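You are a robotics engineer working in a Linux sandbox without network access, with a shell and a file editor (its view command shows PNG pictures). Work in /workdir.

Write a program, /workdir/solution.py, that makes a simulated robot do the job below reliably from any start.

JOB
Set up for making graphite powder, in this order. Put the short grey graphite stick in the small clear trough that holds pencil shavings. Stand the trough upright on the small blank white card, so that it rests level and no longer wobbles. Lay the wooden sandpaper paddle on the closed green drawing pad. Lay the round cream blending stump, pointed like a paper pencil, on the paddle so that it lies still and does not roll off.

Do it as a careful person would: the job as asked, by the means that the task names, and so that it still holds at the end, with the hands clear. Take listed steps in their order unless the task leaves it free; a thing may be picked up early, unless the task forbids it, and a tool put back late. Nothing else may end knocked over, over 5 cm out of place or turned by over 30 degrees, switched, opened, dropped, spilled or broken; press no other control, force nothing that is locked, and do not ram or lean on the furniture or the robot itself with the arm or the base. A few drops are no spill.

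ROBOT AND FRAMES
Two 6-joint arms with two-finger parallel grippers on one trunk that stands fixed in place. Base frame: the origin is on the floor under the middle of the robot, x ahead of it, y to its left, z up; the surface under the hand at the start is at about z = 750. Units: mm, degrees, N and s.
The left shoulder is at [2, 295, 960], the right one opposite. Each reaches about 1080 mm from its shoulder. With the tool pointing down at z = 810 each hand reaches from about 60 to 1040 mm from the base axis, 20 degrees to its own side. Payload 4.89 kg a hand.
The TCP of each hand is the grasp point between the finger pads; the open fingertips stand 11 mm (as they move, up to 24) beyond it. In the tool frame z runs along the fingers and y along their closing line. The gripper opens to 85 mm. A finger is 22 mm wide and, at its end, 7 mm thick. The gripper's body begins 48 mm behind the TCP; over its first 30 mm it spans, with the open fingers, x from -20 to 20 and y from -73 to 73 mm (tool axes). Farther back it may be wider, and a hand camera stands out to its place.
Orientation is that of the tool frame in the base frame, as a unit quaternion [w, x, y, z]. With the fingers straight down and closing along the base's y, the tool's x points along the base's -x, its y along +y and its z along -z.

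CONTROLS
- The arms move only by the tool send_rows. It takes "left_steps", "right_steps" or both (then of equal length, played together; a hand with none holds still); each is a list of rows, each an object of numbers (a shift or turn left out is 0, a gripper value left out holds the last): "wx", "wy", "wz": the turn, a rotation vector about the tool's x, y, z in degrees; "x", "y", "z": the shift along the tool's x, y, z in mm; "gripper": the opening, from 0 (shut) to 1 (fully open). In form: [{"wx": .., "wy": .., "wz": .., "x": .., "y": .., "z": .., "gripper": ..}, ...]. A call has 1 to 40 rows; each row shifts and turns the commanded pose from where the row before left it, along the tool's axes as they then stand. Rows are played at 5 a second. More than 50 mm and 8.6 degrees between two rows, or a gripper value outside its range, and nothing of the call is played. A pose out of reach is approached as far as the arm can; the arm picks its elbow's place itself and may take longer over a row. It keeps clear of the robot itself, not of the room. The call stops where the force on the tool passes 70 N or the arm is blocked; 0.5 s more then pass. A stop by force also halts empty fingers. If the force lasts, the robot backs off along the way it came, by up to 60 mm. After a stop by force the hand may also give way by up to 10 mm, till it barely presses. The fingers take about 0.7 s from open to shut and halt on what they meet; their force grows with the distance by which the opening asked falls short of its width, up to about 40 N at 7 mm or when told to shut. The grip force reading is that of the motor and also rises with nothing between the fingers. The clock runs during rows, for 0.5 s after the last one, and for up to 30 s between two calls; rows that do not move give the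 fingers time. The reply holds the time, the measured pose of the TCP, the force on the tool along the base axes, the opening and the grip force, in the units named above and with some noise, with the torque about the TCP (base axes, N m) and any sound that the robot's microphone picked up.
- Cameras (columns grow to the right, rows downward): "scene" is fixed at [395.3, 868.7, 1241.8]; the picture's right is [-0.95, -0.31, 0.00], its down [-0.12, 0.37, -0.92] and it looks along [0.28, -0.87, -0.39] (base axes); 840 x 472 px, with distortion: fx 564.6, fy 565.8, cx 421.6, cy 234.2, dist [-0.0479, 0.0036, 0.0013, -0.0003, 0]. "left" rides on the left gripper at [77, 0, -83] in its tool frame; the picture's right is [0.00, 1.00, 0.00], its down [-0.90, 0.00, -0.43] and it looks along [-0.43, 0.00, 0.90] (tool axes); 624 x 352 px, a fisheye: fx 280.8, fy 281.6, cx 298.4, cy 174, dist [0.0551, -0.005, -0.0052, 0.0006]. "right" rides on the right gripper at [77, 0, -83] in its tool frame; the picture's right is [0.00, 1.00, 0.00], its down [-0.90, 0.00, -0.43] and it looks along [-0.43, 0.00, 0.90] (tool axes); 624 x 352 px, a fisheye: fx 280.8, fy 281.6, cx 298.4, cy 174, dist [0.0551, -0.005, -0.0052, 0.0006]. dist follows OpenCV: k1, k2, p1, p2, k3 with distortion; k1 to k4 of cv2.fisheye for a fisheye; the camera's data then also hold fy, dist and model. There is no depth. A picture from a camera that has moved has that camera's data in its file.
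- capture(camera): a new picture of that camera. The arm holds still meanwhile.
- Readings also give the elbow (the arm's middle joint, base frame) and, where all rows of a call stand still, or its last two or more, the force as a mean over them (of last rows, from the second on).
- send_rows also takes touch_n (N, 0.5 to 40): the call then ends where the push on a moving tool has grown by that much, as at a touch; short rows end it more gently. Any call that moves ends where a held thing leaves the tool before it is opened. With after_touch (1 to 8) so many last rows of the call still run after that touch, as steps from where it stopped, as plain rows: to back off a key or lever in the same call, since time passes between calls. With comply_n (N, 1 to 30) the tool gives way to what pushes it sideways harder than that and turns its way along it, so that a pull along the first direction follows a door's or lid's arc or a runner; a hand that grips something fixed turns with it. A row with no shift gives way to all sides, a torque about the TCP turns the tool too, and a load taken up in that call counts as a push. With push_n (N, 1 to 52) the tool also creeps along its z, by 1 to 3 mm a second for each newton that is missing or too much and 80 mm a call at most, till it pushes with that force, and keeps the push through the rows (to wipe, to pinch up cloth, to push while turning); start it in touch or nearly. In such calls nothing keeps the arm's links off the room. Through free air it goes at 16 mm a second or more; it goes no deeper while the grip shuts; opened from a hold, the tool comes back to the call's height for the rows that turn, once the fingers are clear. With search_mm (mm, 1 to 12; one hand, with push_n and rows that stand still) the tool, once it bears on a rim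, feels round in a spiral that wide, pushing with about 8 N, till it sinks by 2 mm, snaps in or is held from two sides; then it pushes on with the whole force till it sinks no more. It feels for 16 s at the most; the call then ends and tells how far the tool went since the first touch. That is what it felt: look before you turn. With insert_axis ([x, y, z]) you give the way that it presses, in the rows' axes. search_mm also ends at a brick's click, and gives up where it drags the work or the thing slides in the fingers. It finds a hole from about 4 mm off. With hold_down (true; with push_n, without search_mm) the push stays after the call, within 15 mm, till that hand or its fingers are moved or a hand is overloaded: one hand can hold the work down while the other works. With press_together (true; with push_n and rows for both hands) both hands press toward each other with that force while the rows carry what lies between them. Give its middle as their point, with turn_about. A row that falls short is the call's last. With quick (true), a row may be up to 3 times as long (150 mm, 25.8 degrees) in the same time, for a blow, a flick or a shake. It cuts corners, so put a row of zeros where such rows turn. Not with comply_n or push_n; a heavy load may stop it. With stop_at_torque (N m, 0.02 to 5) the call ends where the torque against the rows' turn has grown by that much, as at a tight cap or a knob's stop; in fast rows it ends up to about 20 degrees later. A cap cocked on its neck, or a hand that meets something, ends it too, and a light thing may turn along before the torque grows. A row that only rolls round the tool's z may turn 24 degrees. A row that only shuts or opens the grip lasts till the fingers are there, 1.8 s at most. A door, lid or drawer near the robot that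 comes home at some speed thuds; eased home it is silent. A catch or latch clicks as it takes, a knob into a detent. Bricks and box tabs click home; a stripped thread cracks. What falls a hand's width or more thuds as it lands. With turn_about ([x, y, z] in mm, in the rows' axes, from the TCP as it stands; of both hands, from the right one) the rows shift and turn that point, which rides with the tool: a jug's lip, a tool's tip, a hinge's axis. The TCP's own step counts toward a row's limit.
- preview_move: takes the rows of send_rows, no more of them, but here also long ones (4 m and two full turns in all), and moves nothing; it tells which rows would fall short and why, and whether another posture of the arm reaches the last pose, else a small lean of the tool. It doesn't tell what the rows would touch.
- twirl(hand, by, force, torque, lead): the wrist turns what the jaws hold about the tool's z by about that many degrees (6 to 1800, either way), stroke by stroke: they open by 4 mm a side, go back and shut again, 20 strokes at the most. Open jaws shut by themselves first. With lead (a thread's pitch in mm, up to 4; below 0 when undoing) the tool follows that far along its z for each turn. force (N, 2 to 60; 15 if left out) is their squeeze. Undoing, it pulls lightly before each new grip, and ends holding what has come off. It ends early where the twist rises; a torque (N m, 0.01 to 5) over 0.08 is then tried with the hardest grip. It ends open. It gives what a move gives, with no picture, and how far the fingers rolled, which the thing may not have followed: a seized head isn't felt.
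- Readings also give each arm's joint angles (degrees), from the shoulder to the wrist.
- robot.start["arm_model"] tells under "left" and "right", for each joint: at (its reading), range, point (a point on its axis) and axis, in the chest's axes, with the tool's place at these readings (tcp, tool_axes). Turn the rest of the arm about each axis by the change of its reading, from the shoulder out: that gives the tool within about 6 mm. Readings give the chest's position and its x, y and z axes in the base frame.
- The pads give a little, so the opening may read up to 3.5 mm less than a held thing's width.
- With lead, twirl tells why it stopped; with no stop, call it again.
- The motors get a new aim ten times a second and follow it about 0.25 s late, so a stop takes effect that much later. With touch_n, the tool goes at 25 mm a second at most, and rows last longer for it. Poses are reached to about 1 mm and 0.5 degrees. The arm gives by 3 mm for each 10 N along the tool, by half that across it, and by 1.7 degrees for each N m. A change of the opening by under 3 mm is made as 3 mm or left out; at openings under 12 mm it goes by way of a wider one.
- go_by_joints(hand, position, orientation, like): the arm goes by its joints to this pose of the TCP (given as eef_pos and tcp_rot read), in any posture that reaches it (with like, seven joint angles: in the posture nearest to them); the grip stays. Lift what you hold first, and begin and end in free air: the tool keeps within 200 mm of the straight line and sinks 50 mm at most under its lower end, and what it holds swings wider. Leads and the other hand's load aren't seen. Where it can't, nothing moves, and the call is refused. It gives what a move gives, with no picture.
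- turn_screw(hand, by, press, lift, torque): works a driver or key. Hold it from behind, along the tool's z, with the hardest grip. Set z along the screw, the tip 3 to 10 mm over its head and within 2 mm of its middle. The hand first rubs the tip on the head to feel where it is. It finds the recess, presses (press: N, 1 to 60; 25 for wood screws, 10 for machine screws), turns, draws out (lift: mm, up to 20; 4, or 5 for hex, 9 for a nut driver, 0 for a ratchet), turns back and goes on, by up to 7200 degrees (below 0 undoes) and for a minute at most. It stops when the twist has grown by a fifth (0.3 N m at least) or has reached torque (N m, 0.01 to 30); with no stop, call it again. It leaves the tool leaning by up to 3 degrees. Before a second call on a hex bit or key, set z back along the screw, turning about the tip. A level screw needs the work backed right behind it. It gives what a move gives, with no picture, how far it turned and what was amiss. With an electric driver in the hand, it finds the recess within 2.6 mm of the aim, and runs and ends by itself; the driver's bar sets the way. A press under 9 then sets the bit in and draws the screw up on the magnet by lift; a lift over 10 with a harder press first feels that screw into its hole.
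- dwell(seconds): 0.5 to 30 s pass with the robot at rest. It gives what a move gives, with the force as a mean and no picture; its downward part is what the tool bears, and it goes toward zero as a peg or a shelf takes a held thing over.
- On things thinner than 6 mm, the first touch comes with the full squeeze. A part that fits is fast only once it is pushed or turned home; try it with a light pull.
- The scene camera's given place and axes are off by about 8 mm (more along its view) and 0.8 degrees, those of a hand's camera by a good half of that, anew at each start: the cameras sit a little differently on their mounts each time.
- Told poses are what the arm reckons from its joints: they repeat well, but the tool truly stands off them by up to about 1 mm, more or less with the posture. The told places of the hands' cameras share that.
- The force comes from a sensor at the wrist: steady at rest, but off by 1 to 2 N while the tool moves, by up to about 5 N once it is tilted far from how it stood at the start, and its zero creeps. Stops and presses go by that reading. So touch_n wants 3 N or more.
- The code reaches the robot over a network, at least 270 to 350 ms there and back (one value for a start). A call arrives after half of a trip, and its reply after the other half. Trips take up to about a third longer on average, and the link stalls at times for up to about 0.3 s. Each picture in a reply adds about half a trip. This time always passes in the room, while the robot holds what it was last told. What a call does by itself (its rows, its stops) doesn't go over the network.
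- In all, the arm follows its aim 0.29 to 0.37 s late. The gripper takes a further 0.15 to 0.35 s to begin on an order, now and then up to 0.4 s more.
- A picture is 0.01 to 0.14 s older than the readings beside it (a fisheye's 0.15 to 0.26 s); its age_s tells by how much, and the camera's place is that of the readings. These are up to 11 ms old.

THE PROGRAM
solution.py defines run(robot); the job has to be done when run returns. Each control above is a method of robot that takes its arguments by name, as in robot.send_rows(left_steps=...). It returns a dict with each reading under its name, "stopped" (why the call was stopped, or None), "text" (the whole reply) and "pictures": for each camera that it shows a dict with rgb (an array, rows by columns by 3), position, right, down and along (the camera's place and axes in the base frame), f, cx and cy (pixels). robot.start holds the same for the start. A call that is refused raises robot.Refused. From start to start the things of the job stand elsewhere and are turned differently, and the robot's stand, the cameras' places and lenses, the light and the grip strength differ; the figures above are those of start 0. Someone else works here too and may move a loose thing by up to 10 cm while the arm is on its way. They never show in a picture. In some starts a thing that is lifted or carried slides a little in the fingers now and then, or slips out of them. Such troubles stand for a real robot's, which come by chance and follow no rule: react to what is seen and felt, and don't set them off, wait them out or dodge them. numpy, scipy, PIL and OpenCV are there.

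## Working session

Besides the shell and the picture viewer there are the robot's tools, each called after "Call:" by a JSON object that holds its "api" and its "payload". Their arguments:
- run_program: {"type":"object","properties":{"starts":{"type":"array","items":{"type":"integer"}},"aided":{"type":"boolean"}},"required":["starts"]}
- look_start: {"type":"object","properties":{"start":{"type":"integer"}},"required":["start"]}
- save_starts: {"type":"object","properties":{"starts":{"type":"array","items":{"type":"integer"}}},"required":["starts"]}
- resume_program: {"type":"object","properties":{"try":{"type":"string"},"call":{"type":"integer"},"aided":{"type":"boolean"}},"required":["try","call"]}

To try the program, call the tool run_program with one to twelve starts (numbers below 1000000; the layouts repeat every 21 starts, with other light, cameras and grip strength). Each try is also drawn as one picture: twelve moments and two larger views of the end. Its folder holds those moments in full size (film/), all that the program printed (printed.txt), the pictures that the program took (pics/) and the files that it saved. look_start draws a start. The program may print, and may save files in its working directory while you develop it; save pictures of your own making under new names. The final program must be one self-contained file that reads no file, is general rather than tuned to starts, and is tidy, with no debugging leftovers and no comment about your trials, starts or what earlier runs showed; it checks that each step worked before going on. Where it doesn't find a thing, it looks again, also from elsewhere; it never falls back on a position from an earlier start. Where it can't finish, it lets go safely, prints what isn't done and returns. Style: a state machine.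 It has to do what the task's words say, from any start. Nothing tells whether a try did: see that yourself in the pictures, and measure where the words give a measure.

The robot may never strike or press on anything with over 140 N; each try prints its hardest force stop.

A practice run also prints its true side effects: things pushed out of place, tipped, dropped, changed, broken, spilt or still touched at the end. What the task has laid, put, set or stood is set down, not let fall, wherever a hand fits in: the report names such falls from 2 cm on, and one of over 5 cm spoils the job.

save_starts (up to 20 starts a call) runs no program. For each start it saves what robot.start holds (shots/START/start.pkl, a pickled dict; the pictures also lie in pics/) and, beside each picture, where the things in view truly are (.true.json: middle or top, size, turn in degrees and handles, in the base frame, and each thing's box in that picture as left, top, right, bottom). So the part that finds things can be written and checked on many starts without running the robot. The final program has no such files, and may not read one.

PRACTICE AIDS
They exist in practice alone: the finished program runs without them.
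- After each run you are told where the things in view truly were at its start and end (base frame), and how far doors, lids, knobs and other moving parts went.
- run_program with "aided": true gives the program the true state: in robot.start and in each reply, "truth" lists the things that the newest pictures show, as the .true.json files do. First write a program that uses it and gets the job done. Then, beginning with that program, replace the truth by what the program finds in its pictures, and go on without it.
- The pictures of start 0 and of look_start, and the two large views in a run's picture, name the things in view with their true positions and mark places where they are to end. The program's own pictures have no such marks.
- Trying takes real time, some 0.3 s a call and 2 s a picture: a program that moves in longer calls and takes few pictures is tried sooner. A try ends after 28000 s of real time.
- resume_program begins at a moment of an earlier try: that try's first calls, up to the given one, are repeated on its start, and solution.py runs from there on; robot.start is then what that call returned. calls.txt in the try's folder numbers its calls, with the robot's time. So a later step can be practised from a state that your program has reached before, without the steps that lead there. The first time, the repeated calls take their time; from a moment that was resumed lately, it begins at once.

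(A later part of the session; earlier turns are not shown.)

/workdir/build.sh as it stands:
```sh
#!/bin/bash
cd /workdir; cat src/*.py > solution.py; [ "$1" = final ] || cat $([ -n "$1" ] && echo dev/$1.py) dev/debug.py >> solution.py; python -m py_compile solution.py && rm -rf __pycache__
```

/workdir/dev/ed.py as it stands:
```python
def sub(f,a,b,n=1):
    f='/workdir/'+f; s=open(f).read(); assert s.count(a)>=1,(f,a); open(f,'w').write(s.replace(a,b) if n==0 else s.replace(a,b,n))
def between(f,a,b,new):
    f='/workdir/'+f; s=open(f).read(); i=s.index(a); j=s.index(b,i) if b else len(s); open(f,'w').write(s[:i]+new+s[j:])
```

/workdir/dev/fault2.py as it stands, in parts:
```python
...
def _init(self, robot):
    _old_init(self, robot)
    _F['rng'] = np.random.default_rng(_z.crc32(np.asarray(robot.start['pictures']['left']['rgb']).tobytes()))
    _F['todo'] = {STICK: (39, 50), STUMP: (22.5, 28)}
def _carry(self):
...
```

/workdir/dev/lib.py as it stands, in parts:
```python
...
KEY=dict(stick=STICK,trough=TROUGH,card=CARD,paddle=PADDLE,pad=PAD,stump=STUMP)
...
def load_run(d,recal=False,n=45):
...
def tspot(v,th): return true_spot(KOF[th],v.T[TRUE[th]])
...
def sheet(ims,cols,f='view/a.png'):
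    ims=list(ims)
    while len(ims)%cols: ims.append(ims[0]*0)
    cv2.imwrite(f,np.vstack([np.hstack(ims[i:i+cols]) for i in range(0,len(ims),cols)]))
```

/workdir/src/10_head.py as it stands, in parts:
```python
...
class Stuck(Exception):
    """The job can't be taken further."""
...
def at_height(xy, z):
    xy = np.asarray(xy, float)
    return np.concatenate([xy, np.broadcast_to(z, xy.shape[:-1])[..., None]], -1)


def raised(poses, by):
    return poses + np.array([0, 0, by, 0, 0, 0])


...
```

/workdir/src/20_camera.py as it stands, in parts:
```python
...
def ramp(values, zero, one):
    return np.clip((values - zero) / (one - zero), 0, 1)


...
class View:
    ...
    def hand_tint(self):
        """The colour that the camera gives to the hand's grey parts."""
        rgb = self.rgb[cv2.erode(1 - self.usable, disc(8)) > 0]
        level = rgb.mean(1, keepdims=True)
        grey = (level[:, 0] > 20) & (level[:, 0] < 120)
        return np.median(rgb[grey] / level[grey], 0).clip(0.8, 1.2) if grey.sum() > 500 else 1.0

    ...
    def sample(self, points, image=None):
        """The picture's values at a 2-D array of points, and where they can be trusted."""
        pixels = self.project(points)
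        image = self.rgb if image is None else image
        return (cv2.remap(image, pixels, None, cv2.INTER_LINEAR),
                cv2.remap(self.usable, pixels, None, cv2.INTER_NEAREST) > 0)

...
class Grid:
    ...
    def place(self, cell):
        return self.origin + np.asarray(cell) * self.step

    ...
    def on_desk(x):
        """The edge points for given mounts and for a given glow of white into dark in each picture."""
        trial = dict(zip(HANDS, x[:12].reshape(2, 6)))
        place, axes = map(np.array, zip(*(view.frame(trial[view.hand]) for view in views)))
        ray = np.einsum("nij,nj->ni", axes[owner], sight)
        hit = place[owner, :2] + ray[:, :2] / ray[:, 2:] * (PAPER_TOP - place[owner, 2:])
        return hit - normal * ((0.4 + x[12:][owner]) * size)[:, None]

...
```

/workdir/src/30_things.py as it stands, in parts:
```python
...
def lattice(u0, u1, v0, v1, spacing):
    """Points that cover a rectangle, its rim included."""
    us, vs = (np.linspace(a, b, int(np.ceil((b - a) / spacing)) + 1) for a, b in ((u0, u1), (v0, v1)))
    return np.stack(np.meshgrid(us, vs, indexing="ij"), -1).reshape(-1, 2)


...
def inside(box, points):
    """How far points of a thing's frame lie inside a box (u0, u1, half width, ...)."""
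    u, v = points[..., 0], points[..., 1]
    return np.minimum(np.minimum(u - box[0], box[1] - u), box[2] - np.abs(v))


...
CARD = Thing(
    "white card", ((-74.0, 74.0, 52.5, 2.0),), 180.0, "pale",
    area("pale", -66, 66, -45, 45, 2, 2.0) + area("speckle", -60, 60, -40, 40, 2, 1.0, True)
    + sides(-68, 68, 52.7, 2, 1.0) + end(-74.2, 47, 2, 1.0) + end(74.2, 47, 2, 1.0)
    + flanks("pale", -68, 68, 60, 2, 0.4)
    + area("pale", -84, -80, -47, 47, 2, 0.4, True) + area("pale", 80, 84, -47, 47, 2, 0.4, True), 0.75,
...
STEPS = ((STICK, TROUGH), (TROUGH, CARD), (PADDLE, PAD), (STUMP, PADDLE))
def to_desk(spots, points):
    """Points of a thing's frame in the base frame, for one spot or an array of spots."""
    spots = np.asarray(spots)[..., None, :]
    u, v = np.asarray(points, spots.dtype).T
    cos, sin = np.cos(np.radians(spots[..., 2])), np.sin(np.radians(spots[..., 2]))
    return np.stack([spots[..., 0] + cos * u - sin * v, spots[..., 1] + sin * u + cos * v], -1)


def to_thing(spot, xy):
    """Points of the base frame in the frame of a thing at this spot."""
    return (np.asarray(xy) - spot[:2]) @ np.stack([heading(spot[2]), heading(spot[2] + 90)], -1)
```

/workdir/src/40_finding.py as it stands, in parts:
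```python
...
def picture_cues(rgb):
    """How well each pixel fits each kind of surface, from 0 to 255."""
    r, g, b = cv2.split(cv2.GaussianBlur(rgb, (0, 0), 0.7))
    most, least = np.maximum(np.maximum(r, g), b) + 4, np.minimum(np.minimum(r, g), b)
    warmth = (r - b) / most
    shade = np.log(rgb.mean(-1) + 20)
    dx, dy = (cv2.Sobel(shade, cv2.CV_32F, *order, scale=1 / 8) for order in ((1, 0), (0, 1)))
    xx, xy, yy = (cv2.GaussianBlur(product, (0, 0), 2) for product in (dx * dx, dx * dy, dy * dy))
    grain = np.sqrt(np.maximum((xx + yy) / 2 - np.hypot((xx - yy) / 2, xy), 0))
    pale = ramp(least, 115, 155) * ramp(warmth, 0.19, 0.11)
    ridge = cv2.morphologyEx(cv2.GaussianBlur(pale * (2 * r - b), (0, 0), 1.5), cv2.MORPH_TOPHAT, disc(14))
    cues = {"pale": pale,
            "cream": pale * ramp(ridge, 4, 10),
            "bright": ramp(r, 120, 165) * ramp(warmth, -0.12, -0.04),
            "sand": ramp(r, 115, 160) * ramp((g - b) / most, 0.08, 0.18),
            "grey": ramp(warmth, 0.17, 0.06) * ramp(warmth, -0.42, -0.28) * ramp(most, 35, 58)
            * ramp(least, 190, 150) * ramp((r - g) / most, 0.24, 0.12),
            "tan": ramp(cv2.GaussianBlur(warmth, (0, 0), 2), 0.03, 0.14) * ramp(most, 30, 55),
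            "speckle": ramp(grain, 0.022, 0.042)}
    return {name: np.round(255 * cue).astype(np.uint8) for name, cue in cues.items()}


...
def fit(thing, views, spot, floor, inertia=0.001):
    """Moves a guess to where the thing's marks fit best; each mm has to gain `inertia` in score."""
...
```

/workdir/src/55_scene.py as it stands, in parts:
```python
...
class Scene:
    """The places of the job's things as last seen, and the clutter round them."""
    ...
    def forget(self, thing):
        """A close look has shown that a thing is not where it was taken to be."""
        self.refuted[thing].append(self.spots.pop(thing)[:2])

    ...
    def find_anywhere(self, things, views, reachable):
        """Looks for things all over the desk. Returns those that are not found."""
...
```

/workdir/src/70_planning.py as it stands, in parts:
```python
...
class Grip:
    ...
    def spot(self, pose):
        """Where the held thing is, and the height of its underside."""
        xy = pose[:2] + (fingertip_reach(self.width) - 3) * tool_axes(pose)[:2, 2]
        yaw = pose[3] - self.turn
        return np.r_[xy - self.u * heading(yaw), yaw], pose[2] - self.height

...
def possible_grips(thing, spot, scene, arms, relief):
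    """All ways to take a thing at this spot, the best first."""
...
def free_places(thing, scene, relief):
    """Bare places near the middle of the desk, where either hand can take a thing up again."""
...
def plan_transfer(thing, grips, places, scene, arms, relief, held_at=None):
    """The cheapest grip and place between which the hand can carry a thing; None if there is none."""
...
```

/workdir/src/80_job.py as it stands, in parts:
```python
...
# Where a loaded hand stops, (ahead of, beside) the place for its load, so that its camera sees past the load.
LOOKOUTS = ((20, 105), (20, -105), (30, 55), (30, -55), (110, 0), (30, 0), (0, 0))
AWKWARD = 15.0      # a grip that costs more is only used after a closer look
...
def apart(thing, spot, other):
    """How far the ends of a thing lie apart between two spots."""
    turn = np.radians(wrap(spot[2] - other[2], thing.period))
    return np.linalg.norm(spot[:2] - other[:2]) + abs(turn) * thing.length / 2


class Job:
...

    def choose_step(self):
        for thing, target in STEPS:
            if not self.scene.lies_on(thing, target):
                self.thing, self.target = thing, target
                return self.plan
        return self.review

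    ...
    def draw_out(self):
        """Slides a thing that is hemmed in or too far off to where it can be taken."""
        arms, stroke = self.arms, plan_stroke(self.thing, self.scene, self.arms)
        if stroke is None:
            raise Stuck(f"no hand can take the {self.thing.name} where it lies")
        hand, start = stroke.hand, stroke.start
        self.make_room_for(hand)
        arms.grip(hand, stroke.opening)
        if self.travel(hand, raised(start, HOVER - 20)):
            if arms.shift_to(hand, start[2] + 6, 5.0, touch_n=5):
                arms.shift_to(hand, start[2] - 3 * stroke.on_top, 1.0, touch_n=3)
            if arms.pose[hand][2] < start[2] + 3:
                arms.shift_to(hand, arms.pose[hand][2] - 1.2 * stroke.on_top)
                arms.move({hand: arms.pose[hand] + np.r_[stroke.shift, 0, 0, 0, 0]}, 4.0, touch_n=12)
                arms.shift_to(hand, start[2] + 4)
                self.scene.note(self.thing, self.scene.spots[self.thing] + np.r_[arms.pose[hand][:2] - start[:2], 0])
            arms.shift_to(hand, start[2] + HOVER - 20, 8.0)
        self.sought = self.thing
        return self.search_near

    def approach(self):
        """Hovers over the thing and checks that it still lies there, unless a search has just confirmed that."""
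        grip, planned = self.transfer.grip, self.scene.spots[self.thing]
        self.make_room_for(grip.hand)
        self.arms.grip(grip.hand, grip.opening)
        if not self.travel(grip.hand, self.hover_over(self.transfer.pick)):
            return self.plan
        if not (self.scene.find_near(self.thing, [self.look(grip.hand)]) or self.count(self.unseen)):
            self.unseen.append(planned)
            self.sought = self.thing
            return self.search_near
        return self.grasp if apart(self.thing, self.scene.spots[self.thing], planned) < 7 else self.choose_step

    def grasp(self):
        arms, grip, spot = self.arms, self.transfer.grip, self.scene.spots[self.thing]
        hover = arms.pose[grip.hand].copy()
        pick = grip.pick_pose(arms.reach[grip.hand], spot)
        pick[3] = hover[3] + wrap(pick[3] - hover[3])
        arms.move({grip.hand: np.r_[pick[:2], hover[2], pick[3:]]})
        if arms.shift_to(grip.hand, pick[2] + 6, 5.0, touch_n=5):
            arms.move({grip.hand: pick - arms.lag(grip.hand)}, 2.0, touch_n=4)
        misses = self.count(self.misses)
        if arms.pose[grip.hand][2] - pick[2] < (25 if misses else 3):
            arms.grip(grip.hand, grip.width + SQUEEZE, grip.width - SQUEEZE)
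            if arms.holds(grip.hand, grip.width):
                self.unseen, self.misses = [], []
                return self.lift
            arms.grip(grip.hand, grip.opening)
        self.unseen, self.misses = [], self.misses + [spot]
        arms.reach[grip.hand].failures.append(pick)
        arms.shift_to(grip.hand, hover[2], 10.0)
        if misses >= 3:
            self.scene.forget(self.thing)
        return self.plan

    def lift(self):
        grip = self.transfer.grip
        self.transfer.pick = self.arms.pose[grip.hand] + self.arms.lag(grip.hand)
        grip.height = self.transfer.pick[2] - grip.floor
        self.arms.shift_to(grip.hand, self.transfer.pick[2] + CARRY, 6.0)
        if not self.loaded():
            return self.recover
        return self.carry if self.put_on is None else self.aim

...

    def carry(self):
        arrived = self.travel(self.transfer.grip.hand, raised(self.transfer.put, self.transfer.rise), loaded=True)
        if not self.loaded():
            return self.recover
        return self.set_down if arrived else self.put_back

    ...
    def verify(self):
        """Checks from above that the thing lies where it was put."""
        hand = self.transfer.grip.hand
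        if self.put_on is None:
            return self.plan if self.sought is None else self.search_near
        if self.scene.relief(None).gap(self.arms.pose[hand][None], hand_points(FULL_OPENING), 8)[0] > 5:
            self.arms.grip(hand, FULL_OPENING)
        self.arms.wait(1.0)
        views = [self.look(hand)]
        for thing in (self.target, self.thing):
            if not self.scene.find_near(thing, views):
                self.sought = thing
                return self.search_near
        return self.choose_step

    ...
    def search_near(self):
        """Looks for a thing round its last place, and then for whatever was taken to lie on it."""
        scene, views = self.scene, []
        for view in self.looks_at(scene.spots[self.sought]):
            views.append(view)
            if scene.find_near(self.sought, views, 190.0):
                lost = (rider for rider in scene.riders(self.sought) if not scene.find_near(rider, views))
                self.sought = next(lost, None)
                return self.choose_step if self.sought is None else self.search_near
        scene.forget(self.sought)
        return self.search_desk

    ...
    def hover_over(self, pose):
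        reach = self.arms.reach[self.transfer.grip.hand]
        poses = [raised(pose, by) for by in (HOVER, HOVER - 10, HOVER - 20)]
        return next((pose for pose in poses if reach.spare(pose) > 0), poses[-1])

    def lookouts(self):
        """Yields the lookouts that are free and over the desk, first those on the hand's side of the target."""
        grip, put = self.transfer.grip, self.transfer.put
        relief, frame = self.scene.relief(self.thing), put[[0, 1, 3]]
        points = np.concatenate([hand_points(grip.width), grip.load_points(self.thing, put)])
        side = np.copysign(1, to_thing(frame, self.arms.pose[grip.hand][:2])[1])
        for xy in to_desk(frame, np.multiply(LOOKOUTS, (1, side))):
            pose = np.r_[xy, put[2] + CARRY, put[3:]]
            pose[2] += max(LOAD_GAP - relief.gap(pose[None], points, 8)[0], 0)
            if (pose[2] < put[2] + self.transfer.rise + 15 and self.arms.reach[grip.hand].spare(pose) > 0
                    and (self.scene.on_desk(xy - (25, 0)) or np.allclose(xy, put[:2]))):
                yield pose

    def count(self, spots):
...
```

```bash
cd /workdir && export OMP_NUM_THREADS=1 && cat > /tmp/v.py <<'EOF'
exec(open('/workdir/dev/lib.py').read())
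os.environ['RAW']='1'
views,m=load_run('runs/038_start86',n=60)
for i,v in enumerate(views):
    if v.hand=='left' or i<4: print(i,v.hand,v.tag,np.round(v.hand_tint(),2), v.rgb[v.usable>0].mean(0).round())
sheet([views[i].rgb[...,::-1].astype(np.uint8) for i in (0,1,36,40)],2)
T=[]
for d in open('dev/all.txt').read().split():
    vs,_=load_run(d,n=2); T+=[(int(d.split('start')[1]),*(v.hand_tint()*np.ones(3))) for v in vs]
T=np.array(T); w=T[:,1]-T[:,3]; o=np.argsort(w); print(np.percentile(w,[0,2,5,25,50,75,95,100]),T[o[:5]],T[o[-4:]])
EOF
python /tmp/v.py
```

```text
0 left start [1.2  0.95 0.81] [132. 104.  83.]
1 right start [1.09 1.   0.92] [135. 122. 106.]
2 left survey [1.2  0.95 0.8 ] [112.  84.  66.]
3 right survey [1.06 1.   0.94] [175. 156. 131.]
4 left survey [1.2  0.95 0.81] [92. 71. 57.]
6 left survey [1.2  0.94 0.8 ] [137. 112.  95.]
8 left survey [1.2  0.94 0.8 ] [112.  88.  72.]
10 left survey [1.2  0.94 0.8 ] [142. 113.  95.]
12 left survey [1.2  0.95 0.82] [163. 124.  96.]
14 left survey [1.2  0.95 0.8 ] [127.  97.  77.]
32 left inspect [1.2  0.94 0.81] [89. 68. 58.]
33 left inspect [1.2  0.94 0.8 ] [60. 42. 33.]
34 left inspect [1.2  0.95 0.81] [90. 67. 53.]
35 left inspect [1.2  0.94 0.8 ] [107.  89.  77.]
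36 left approach [1.2  0.95 0.82] [73. 54. 43.]
37 left search_near [1.2  0.94 0.8 ] [90. 69. 58.]
38 left search_near [1.2  0.94 0.81] [62. 44. 34.]
39 left search_near [1.2  0.95 0.81] [95. 74. 58.]
40 left approach [1.2  0.95 0.82] [58. 42. 33.]
41 left aim [1.2  0.96 0.8 ] [147. 122. 100.]
42 left search_near [1.2  0.95 0.8 ] [142. 114.  92.]
43 left inspect [1.2  0.95 0.8 ] [146. 119.  95.]
44 left inspect [1.2  0.95 0.8 ] [165. 130. 103.]
45 left inspect [1.2  0.95 0.8 ] [175. 141. 114.]
46 left inspect [1.2  0.95 0.83] [147. 119.  95.]
47 left approach [1.2  0.96 0.8 ] [182. 149. 122.]
48 left search_near [1.2  0.95 0.8 ] [147. 120.  96.]
49 left approach [1.2  0.95 0.8 ] [177. 144. 118.]
50 left approach [1.2  0.95 0.83] [150. 122.  97.]
51 left aim [1.2  0.95 0.82] [142. 116.  93.]
52 left verify [1.2  0.95 0.82] [151. 125. 100.]
53 left review [1.2  0.95 0.8 ] [129. 100.  80.]
54 left review [1.2  0.95 0.8 ] [153. 126. 102.]
55 left watch [1.2  0.95 0.8 ] [148. 120.  97.]
56 left watch [1.2  0.95 0.8 ] [149. 121.  98.]
[-0.2  -0.1  -0.09 -0.01  0.05  0.12  0.2   0.39] [[55.    0.92  0.97  1.11]
 [50.    0.96  0.96  1.08]
 [17.    0.96  0.97  1.07]
 [20.    0.95  0.99  1.06]
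 [25.    0.97  0.97  1.07]] [[78.    1.13  0.98  0.89]
 [13.    1.16  0.94  0.9 ]
 [62.    1.18  0.97  0.85]
 [86.    1.2   0.95  0.81]]
```

View /workdir/view/a.png

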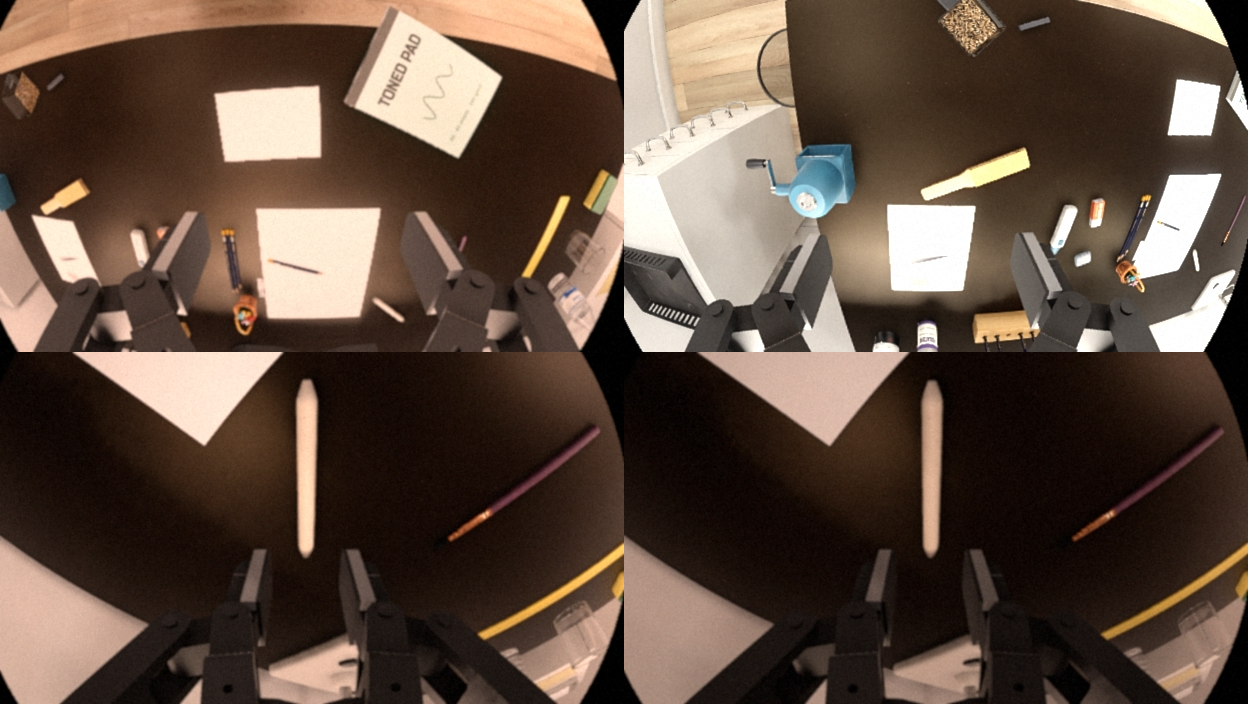

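```bash
cd /workdir && export OMP_NUM_THREADS=1 && cat dev/t_find.py; cat > /tmp/v.py <<'EOF'
exec(open('/workdir/dev/lib.py').read())
os.environ['RAW']='1'
D={int(d.split('start')[1]):d for d in open('dev/all.txt').read().split()}
for s in (86,62,13,78,55):
    views,m=load_run(D[s],n=60); t={v.hand:v.hand_tint() for v in views[:2]}; h=max(t,key=lambda h:abs(t[h][0]-t[h][2])); print(s,h,t[h]); rows=[]
    for v in views:
        if v.hand!=h or TRUE[CARD] not in {x['name'] for x in v.log['truth'] or []}: continue
        p=at_height(to_desk(tspot(v,CARD),lattice(-66,66,-45,45,15)),752)[None]; rgb,seen=v.sample(p)
        if seen.mean()>.5: rows.append(np.percentile(rgb[seen],70,axis=0))
    for v in views:
        sh=[x for x in v.log['truth'] or [] if x['name']=='sketch sheet']
        if v.hand==h and sh:
            p=at_height(np.array(sh[0]['centre'][:2])+lattice(-130,130,0,90,15),751)[None]; rgb,seen=v.sample(p)
            if seen.sum()>10: rows.append(np.median(rgb[seen],0))
    rows=np.array(sorted(rows,key=sum)); 
    for c in rows[np.linspace(0,len(rows)*.8,4).astype(int)]:
        a=c/(1+(t[h]-1)*ramp(c.mean(),260,140)); b=257*np.tanh(np.arctanh(c/257)/t[h]); print('   ',c.round(),'old',a.round(),'tanh',b.round())
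EOF
python /tmp/v.py
```

```text
import sys,resource; sys.path.insert(0,'dev')
from lib import *
import lib
for d in sys.argv[1:]:
    views,m=load_run(d,True); views=views[:16]; t=time.process_time(); sc=Scene(views); out={}
    old=Scene.best_sighting
    def bs(self,th,vs,c,known=None):
        ss=[self.fit(th,vs,s) for s in c]; tr=tspot(views[15],th)
        good=[i for i,s in enumerate(ss) if apart(th,s.spot,tr)<10]
        out[th]='%s #%s/%d %.2f vs %.2f'%(KOF[th],good[0] if good else '-',len(c),max([ss[i].score for i in good],default=0),max([s.score for s in ss if np.linalg.norm(s.spot[:2]-tr[:2])>25],default=0))
        return max((s for s in ss if s.score>.6),key=lambda s:s.score,default=None)
    Scene.best_sighting=bs
    sc.find_anywhere(THINGS,views,lambda xy: np.minimum(np.hypot(xy[...,0]-60,xy[...,1]-420),np.hypot(xy[...,0]-60,xy[...,1]+420))<1080); Scene.best_sighting=old
    print(d[-7:],'%.0fs %dMB'%(time.process_time()-t,resource.getrusage(0).ru_maxrss//1024),' | '.join(out.values()))
86 left [1.2  0.95 0.81]
    [247. 208. 190.] old [229. 212. 204.] tanh [238. 213. 212.]
    [254. 227. 204.] old [242. 230. 215.] tanh [251. 231. 224.]
    [255. 232. 209.] old [243. 235. 219.] tanh [251. 236. 228.]
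    [255. 240. 216.] old [246. 243. 224.] tanh [252. 243. 233.]
62 right [1.18 0.97 0.85]
    [235. 225. 216.] old [224. 227. 225.] tanh [223. 228. 229.]
    [233. 228. 226.] old [223. 230. 235.] tanh [220. 230. 237.]
    [245. 238. 231.] old [238. 240. 238.] tanh [237. 240. 241.]
    [255. 253. 244.] old [252. 254. 247.] tanh [252. 254. 250.]
13 right [1.16 0.94 0.9 ]
    [254. 243. 238.] old [249. 245. 241.] tanh [252. 246. 244.]
    [255. 251. 245.] old [251. 253. 247.] tanh [252. 253. 249.]
    [255. 255. 255.] old [253. 256. 256.] tanh [252. 256. 256.]
    [255. 255. 255.] old [253. 256. 256.] tanh [253. 256. 256.]
78 right [1.13 0.98 0.89]
    [233. 231. 229.] old [226. 232. 235.] tanh [224. 232. 237.]
    [241. 239. 236.] old [235. 240. 241.] tanh [233. 241. 242.]
    [248. 247. 244.] old [244. 247. 247.] tanh [243. 248. 248.]
    [254. 253. 249.] old [252. 253. 251.] tanh [252. 253. 252.]
55 right [0.92 0.97 1.11]
    [220. 230. 245.] old [224. 231. 238.] tanh [227. 232. 239.]
    [239. 248. 255.] old [242. 249. 252.] tanh [244. 249. 254.]
    [242. 252. 255.] old [243. 253. 253.] tanh [246. 253. 253.]
    [253. 255. 255.] old [254. 255. 254.] tanh [254. 255. 253.]
```

```bash
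cd /workdir && export OMP_NUM_THREADS=1 && cat > dev/t_find2.py <<'EOF'
"""survey margins of true things and of the best false candidate; t_find2.py OUT"""
import sys; sys.path.insert(0,'dev')
from lib import *
from multiprocessing import Pool
def one(d):
    views,m=load_run(d,True,16); sc=Scene(views); out={}; old=Scene.best_sighting
    def bs(self,th,vs,c,known=None):
        ss=[self.fit(th,vs,s) for s in c]; tr=tspot(views[15],th); ok=[s for s in ss if s.seen>.5]
        good=max((s for s in ok if apart(th,s.spot,tr)<12),key=lambda s:s.score,default=None)
        bad=max((s for s in ok if np.linalg.norm(s.spot[:2]-tr[:2])>25),key=lambda s:s.score,default=None)
        out[KOF[th]]=(good.margin if good else -1,(good.score if good else 0)-(bad.score if bad else 0),bad.margin if bad else -1)
        return good
    Scene.best_sighting=bs
    sc.find_anywhere(THINGS,views,lambda xy: np.minimum(np.hypot(xy[...,0]-2,xy[...,1]-295),np.hypot(xy[...,0]-2,xy[...,1]+295))<1080); Scene.best_sighting=old
    return int(d.split('start')[1]),out
if __name__=='__main__':
    R=dict(Pool(2).map(one,open('dev/all.txt').read().split(),1)); pickle.dump(R,open(sys.argv[1],'wb'))
    for k in KEY:
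        print('%-7s'%k,*['%s: %s |'%(n,' '.join('%.2f(%d)'%(R[s][k][j],s) for s in sorted(R,key=lambda s:sg*R[s][k][j])[:4])) for n,j,sg in (('margin',0,1),('lead',1,1),('false',2,-1))])
EOF
(time python dev/t_close.py $(cat dev/all.txt)) > /tmp/close0.txt 2>&1; cat /tmp/close0.txt
```

```text
card    aim      n 99 q min 0.79 0.80 p20 0.86 med 0.89 | err max [1.6 2.  1. ] | 012_start11:20 038_start88:22
card    review   n 80 q min 0.80 0.82 p20 0.86 med 0.88 | err max [1.4 1.2 0.7] | 032_start59:28 032_start60:28
card    verify   n 97 q min 0.80 0.82 p20 0.85 med 0.88 | err max [1.8 1.2 0.6] | 015_start24:26 033_start67:26
pad     aim      n 96 q min 0.40 0.47 p20 0.73 med 0.78 | err max [3.3 1.8 1.2] | 038_start89:35 032_start58:23
pad     review   n 81 q min 0.65 0.67 p20 0.75 med 0.82 | err max [1.8 1.5 0.7] | 015_start28:29 032_start58:30
pad     verify   n 89 q min 0.67 0.70 p20 0.78 med 0.83 | err max [2.  1.6 0.7] | 032_start58:25 038_start89:37
paddle  aim      n100 q min 0.66 0.72 p20 0.84 med 0.86 | err max [3.3 4.  1.3] | 030_start46:31 035_start71:43
paddle  approach n122 q min 0.71 0.75 p20 0.87 med 0.88 | err max [2.6 1.9 0.5] | 030_start42:22 037_start80:34
paddle  review   n 81 q min 0.53 0.61 p20 0.76 med 0.81 | err max [2.8 5.1 2.5] | 015_start28:29 032_start63:33
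paddle  verify   n175 q min 0.47 0.61 p20 0.82 med 0.85 | err max [3.4 2.1 0.7] | 030_start46:28 037_start80:43
stick   approach n119 q min 0.68 0.70 p20 0.84 med 0.86 | err max [1.7 1.8 1.6] | 030_start48:16 034_start75:19
stick   verify   n  4 q min 0.82 0.85 p20 0.84 med 0.85 | err max [0.2 0.7 0.5] | 037_start84:18 010_start7:21
stick*  review   n 80 q min 0.76 0.77 p20 0.89 med 0.95 | err max [2.2 2.  0.5] | 028_start39:28 032_start59:28
stick*  verify   n 85 q min 0.76 0.80 p20 0.97 med 0.99 | err max [2.4 2.2 1.6] | 015_start24:23 030_start43:18
stump   approach n110 q min 0.53 0.55 p20 0.86 med 0.89 | err max [6.2 2.  0.7] | 033_start66:41 033_start66:43
stump   review   n 81 q min 0.74 0.74 p20 0.80 med 0.83 | err max [7.8 2.2 6.3] | 030_start43:34 034_start73:35
stump   verify   n 86 q min 0.73 0.74 p20 0.80 med 0.84 | err max [6.9 2.  1.4] | 035_start71:44 028_start39:27
trough  aim      n106 q min 0.55 0.56 p20 0.67 med 0.70 | err max [2.9 2.6 3.1] | 019_start30:17 034_start74:17
trough  approach n105 q min 0.59 0.60 p20 0.69 med 0.73 | err max [2.2 1.8 1.1] | 030_start48:19 032_start62:19
trough  review   n 80 q min 0.42 0.52 p20 0.63 med 0.70 | err max [3.2 2.5 2.1] | 032_start59:28 028_start40:28
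trough  verify   n186 q min 0.47 0.52 p20 0.68 med 0.72 | err max [3.2 2.2 1.9] | 028_start35:21 013_start15:21

real	3m1.135s
user	5m48.134s
sys	0m9.522s
```

```bash
cd /workdir && export OMP_NUM_THREADS=1 && (time python dev/t_find2.py /tmp/find0.pkl) > /tmp/find0.txt 2>&1; cat /tmp/find0.txt
```

```text
stick   margin: 0.03(84) 0.05(42) 0.05(0) 0.05(63) | lead: 0.07(84) 0.10(21) 0.12(63) 0.12(42) | false: -0.04(84) -0.05(41) -0.05(2) -0.05(62) |
trough  margin: 0.14(62) 0.15(87) 0.16(76) 0.16(74) | lead: 0.29(74) 0.30(24) 0.30(59) 0.30(71) | false: -0.11(24) -0.11(8) -0.12(79) -0.12(71) |
card    margin: 0.12(29) 0.12(30) 0.12(9) 0.12(34) | lead: 0.20(29) 0.21(27) 0.21(82) 0.21(62) | false: -0.07(89) -0.07(85) -0.07(20) -0.07(70) |
paddle  margin: 0.05(42) 0.12(22) 0.12(85) 0.14(1) | lead: 0.09(42) 0.15(25) 0.16(22) 0.16(37) | false: 0.12(25) -0.00(37) -0.01(79) -0.02(65) |
pad     margin: 0.13(1) 0.16(30) 0.16(48) 0.16(2) | lead: 0.32(62) 0.34(85) 0.34(1) 0.35(70) | false: -0.08(62) -0.11(4) -0.11(20) -0.12(85) |
stump   margin: 0.06(86) 0.11(52) 0.12(31) 0.12(10) | lead: 0.17(24) 0.17(10) 0.17(1) 0.18(86) | false: -0.02(24) -0.03(34) -0.03(78) -0.03(33) |

real	6m55.649s
user	13m27.030s
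sys	0m9.649s
```

```bash
cd /workdir && export OMP_NUM_THREADS=1 && cat > /tmp/e.py <<'EOF'
import sys; sys.path.insert(0,'/workdir/dev')
from ed import *
sub('src/40_finding.py','''    warmth = (r - b) / most
''','''    warmth, yellow = (r - b) / most, (g - b) / most
''')
sub('src/40_finding.py','''ramp(least, 115, 155) * ramp(warmth, 0.19, 0.11)''','''ramp(least, 115, 155) * ramp(warmth, 0.28, 0.2) * ramp(yellow, 0.145, 0.085)''')
sub('src/40_finding.py','''ramp((g - b) / most, 0.08, 0.18)''','''ramp(yellow, 0.08, 0.18)''')
EOF
python /tmp/e.py; (time python dev/t_close.py $(cat dev/all.txt)) > /tmp/close1.txt 2>&1; grep -E "^(card|pad |stump)" /tmp/close1.txt
```

```text
card    aim      n 99 q min 0.76 0.76 p20 0.86 med 0.89 | err max [1.6 2.  1. ] | 034_start74:26 028_start32:20
card    review   n 80 q min 0.80 0.81 p20 0.85 med 0.88 | err max [1.4 1.2 0.7] | 032_start59:28 034_start74:42
card    verify   n 97 q min 0.80 0.82 p20 0.85 med 0.88 | err max [1.8 1.2 0.6] | 015_start24:26 033_start67:26
pad     aim      n 96 q min 0.40 0.47 p20 0.73 med 0.78 | err max [3.3 1.8 1.2] | 038_start89:35 032_start58:23
pad     review   n 81 q min 0.65 0.67 p20 0.75 med 0.82 | err max [1.8 1.5 0.7] | 015_start28:29 032_start58:30
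pad     verify   n 89 q min 0.67 0.70 p20 0.78 med 0.83 | err max [2.  1.6 0.7] | 032_start58:25 038_start89:37
stump   approach n110 q min 0.53 0.55 p20 0.86 med 0.89 | err max [6.2 2.  0.7] | 033_start66:41 033_start66:43
stump   review   n 81 q min 0.75 0.77 p20 0.81 med 0.83 | err max [7.4 2.2 1. ] | 034_start73:35 030_start46:34
stump   verify   n 86 q min 0.73 0.76 p20 0.81 med 0.84 | err max [6.9 2.  1.4] | 035_start71:44 013_start15:28
```

```bash
cd /workdir && export OMP_NUM_THREADS=1 && (time python dev/t_find2.py /tmp/find1.pkl) > /tmp/find1.txt 2>&1; head -6 /tmp/find1.txt; cat > /tmp/v.py <<'EOF'
exec(open('/workdir/dev/lib.py').read())
ims=[]
for d,i in (('033_start66',41),('038_start89',35),('032_start59',28),('030_start46',28),('030_start48',16),('028_start35',21)):
    views,m=load_run('runs/'+d,n=60); ims.append(views[i].rgb[...,::-1].clip(0,255).astype(np.uint8))
sheet(ims,2)
EOF
python /tmp/v.py
```

```text
stick   margin: 0.03(84) 0.05(42) 0.05(0) 0.05(63) | lead: 0.07(84) 0.10(21) 0.12(63) 0.12(42) | false: -0.04(84) -0.05(41) -0.05(2) -0.05(62) |
trough  margin: 0.14(62) 0.15(87) 0.16(76) 0.16(74) | lead: 0.29(74) 0.30(24) 0.30(59) 0.30(71) | false: -0.11(24) -0.11(8) -0.12(79) -0.12(71) |
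card    margin: 0.11(30) 0.12(29) 0.12(9) 0.12(51) | lead: 0.20(29) 0.21(27) 0.21(82) 0.21(62) | false: -0.07(89) -0.07(85) -0.07(20) -0.07(70) |
paddle  margin: 0.05(42) 0.12(22) 0.12(85) 0.14(1) | lead: 0.09(42) 0.15(25) 0.16(22) 0.16(37) | false: 0.12(25) -0.00(37) -0.01(79) -0.02(65) |
pad     margin: 0.13(1) 0.16(30) 0.16(48) 0.16(2) | lead: 0.32(62) 0.34(85) 0.34(1) 0.35(70) | false: -0.08(62) -0.11(4) -0.11(20) -0.12(85) |
stump   margin: 0.11(52) 0.12(31) 0.12(10) 0.12(73) | lead: 0.17(24) 0.17(10) 0.17(1) 0.18(52) | false: -0.03(24) -0.03(34) -0.03(78) -0.03(33) |
```

View /workdir/view/a.png

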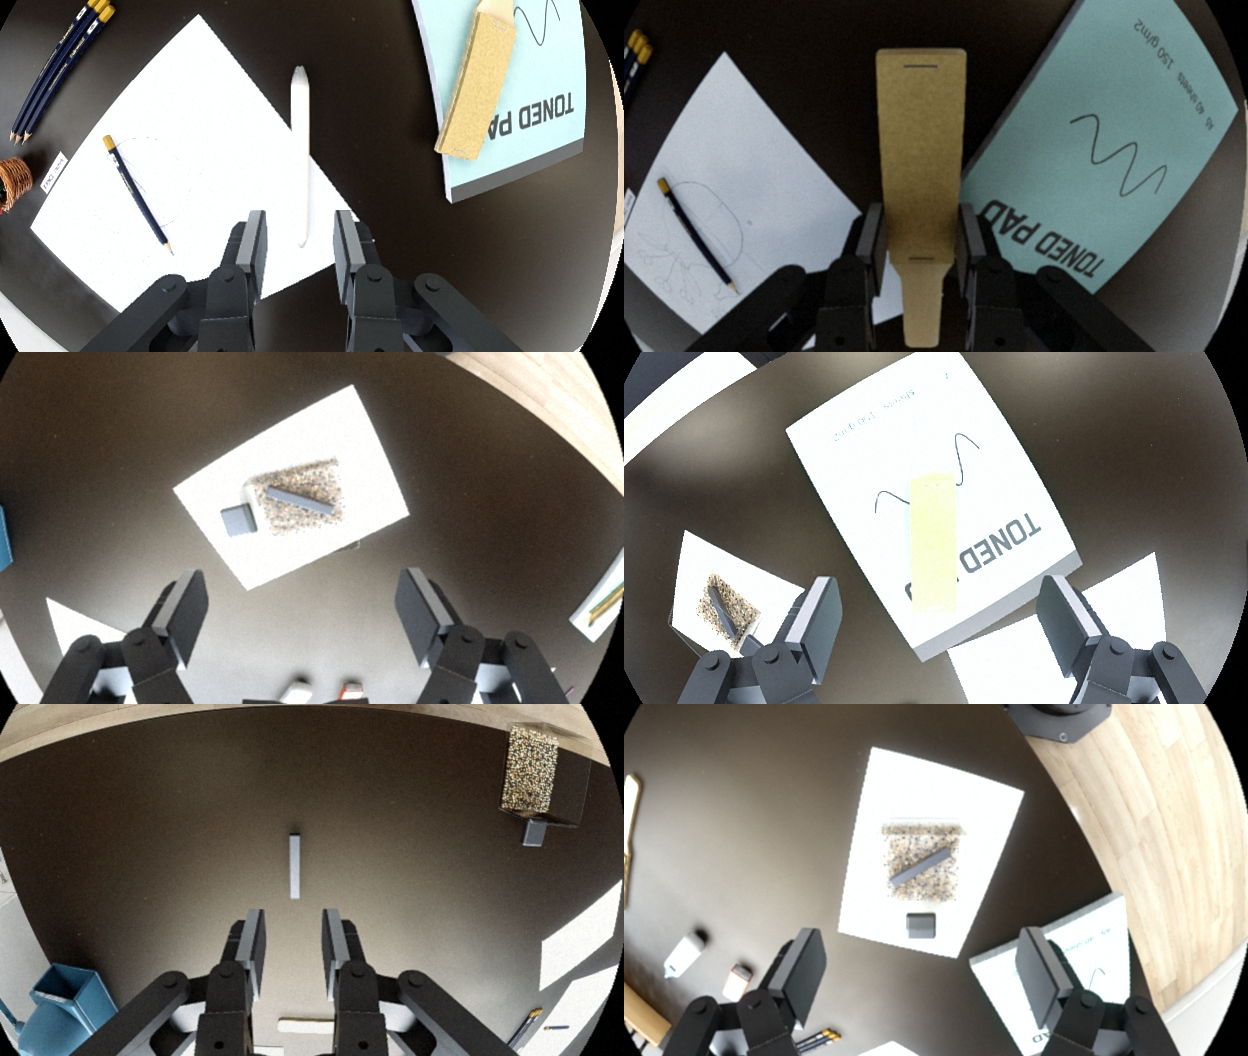

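```bash
cd /workdir && export OMP_NUM_THREADS=1 && cat dev/t_map2.py; sed -n '/^plan graph/,/^verify/p' runs/038_start88/out.txt | cut -c1-170 | head -50
```

```text
"""t_map2.py RUN:N ... x0 x1 y0 y1 : ortho picture and clutter heights after N pictures"""
import sys; sys.path.insert(0,'dev')
from lib import *
def state(d,n):
    views,m=load_run(d,False,n); sc=Scene(views[:16])
    first=views[16].log['spots']
    for th in STACKING:
        if th.name in first: sc.clutter.erase(th,first[th.name][0])
    for v in views[16:]:
        if v.tag!='aim': sc.clutter.carve([v])
    for k,(s,f) in views[-1].log['spots'].items(): sc.spots[BYNAME[k]]=s; sc.floors[BYNAME[k]]=f
    return views,sc
def ortho(views,g):
    tot=0; W=1e-9; p=at_height(g.xy,DESK)
    for v in views:
        rgb,seen=v.sample(p); w=(seen/v.pixel_size(p)**6)[...,None]; tot=tot+rgb*w; W=W+w
    return (tot/W)[...,::-1].clip(0,255).astype(np.uint8)
if __name__=='__main__':
    x0,x1,y0,y1=map(float,sys.argv[-4:]); ims=[]
    for a in sys.argv[1:-4]:
        d,n=a.split(':'); views,sc=state(d,int(n)); g=Grid(x0,x1,y0,y1,1.0)
        h=sc.clutter.grid.at(sc.clutter.heights,g.xy); c=cv2.applyColorMap((np.sqrt(h/190)*255).astype(np.uint8),cv2.COLORMAP_JET); c[h==0]=0
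        ims+=[ortho(views[:16],g)[::-1,::-1],c[::-1,::-1]]
    sheet(ims,2)
plan graphite stick t 33.2 pic 16
    plan right u 0 open 27 cost 0.0 17.7 [ 350.5 -207.3  775.8  157.9    0.     0. ] [266.2 -36.8 779.8 206.2   0.    0. ] 
approach graphite stick t 33.2 pic 16
    move left ok [ 360.  600. 1000.   20.    0.   -0.] top 1020.0 err [ 0.1  0.2  0.2 -0.1  0.1 -0. ]  
    grip right 27.0 dt 2.2 at [ 560.2 -139.8 1019.5] -> 27.0 0.0 err [ 0.2  0.2 -0.5 -0.1  0.2 -0. ] F [0.7, 1.1, -0.7] 
    move right ok [ 350.5 -207.3  845.8  157.9    0.     0. ] top 1020.0 err [ 0.3  0.6 -0.5 -0.   0.1 -0.1]  
    see graphite stick 1 s0.86 m0.16 v1.00 [ 350.8 -207.4  157.9] err [-0.1 -0.4 -1.1]
grasp graphite stick t 71.0 pic 17
    grip right 3.0 dt 2.1 at [ 351.  -207.5  775.7] -> 6.8 35.0 err [-0.2  0.5 -0.1 -0.1  0.1 -0.1] F [0.2, -0.4, 0.1] 
lift graphite stick t 80.8 pic 17
aim graphite stick t 82.5 pic 17
put_back graphite stick t 82.5 pic 17
carry graphite stick t 82.5 pic 17
    move right ok [ 351.  -207.5  793.7  157.9    0.     0. ] top 793.7 err [-0.4  0.8 -0.1 -0.1  0.1 -0.1]  
set_down graphite stick t 84.2 pic 17
    move right SHORT [ 351.  -207.5  750.7  157.9    0.     0. ] top 750.7 err [-0.2  1.  25.1 -0.1  0.1 -0.1] stopped in row 9 (right hand): the force on the tool change
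    grip right 15.0 dt 1.6 at [ 350.8 -206.5  775.8] -> 14.8 0.0 err [0. 0. 0. 0. 0. 0.] F [0.3, -0.1, 0.6] 
verify graphite stick t 94.9 pic 17
plan graphite stick t 101.9 pic 18
    plan right u 0 open 27 cost 0.0 17.6 [ 350.8 -206.4  775.8  157.7    0.     0. ] [264.7 -37.  779.8 146.7   0.    0. ] 
approach graphite stick t 101.9 pic 18
    grip right 27.0 dt 4.6 at [270.7 -27.9 887.5] -> 27.4 0.1 err [-0.2  0.  -0.5  0.  -0.3 -0.3] F [-0.2, 0.0, 0.7] 
    move right ok [ 350.8 -206.4  845.8  157.7    0.     0. ] top 888.0 err [ 0.1 -0.2 -0.2 -0.1  0.  -0.1]  
    see graphite stick 1 s0.86 m0.16 v1.00 [ 350.4 -206.3  157.7] err [-0.4 -0.5 -0.3]
grasp graphite stick t 111.2 pic 19
    grip right 3.0 dt 2.1 at [ 350.6 -206.6  775.2] -> 6.8 37.4 err [ 0.2 -0.9 -0.2 -0.2  0.  -0.1] F [0.4, 0.8, 0.6] 
lift graphite stick t 121.2 pic 19
aim graphite stick t 123.0 pic 19
    move right ok [305.7  61.8 797.8 146.7   0.    0. ] top 797.8 err [ 0.2 -0.3 -1.  -0.  -0.2 -0.1]  
    see shavings trough 1 s0.69 m0.16 v1.00 [264.1 -35.1 175.4] err [ 2.  -1.1 -0.6]
carry graphite stick t 127.8 pic 20
    move right ok [264.1 -35.1 825.2 145.4   0.    0. ] top 825.2 err [ 0.  -0.7 -0.4 -0.3 -0.1  0.3]  
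set_down graphite stick t 132.1 pic 20
    move right SHORT [264.1 -35.1 774.2 145.4   0.    0. ] top 774.2 err [-0.1 -0.7  4.9 -0.2 -0.1  0.3] stopped in row 9 (right hand): the force on the tool changed by a
    grip right 15.0 dt 1.6 at [264.1 -35.7 779.2] -> 14.8 0.2 err [ 0.1  0.1  0.1 -0.   0.   0. ] F [0.0, -0.2, 0.4] 
verify graphite stick t 144.1 pic 20
```

```bash
cd /workdir && cat > /tmp/e.py <<'EOF'
import sys; sys.path.insert(0,'/workdir/dev')
from ed import *
J='src/80_job.py'
sub(J,'''(110, 0), (30, 0), (0, 0))''','''(110, 0), (30, 0))''')
sub(J,'''        """Yields the lookouts that are free and over the desk, first those on the hand's side of the target."""
''','''        """Yields the lookouts that are free and over the desk, the near side first; then the pose over the place."""
''')
sub(J,'''                    and (self.scene.on_desk(xy - (25, 0)) or np.allclose(xy, put[:2]))):
                yield pose
''','''                    and self.scene.on_desk(xy - (25, 0))):
                yield pose
        yield raised(put, self.transfer.rise)
''')
sub(J,'''        if stroke is None:
            raise Stuck(f"no hand can take the {self.thing.name} where it lies")
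''','''        if stroke is None:
            return self.make_way
''')
sub(J,'''    def approach(self):
''','''    def make_way(self):
        """Sets the target aside where the thing lies too close beside it for the fingers."""
        scene, target, relief = self.scene, self.target, self.scene.relief(self.target)
        grips = possible_grips(target, scene.spots[target], scene, self.arms, relief)
        aside = plan_transfer(target, grips, free_places(target, scene, scene.relief(None)), scene, self.arms, relief)
        if aside is None or inside(target.bed, to_thing(scene.spots[target], scene.spots[self.thing][:2])) < -60:
            raise Stuck(f"no hand can take the {self.thing.name} where it lies")
        self.thing, self.target, self.transfer, self.put_on = target, dict(STEPS)[target], aside, None
        return self.approach

    def approach(self):
''')
sub(J,'''self.hover_over(self.transfer.pick)):
            return self.plan
''','''self.hover_over(self.transfer.pick)):
            return self.choose_step
''')
sub(J,'''            self.scene.forget(self.thing)
        return self.plan
''','''            self.scene.forget(self.thing)
        return self.choose_step
''')
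sub(J,'''            return self.plan if self.sought is None else self.search_near''','''            return self.choose_step if self.sought is None else self.search_near''')
sub(J,'''    def grasp(self):
''','''    def grasp(self):
        """Lowers the open fingers round the thing and closes them; their opening tells whether they hold it."""
''')
sub(J,'''    def lift(self):
''','''    def lift(self):
        """Raises the load just clear of its floor and checks that it has come along."""
''')
sub(J,'''    def choose_step(self):
''','''    def choose_step(self):
        """Takes up the first step that does not hold."""
''')
sub(J,'''    def carry(self):
''','''    def carry(self):
        """Takes the load over its place."""
''')
EOF
python /tmp/e.py && sed -i 's/STICK: (39, 50)/STICK: (39, 43)/' dev/fault2.py && ./build.sh fault2 && awk 'length>120{print FILENAME": "FNR}' src/*.py
```

```text
(no output)
```

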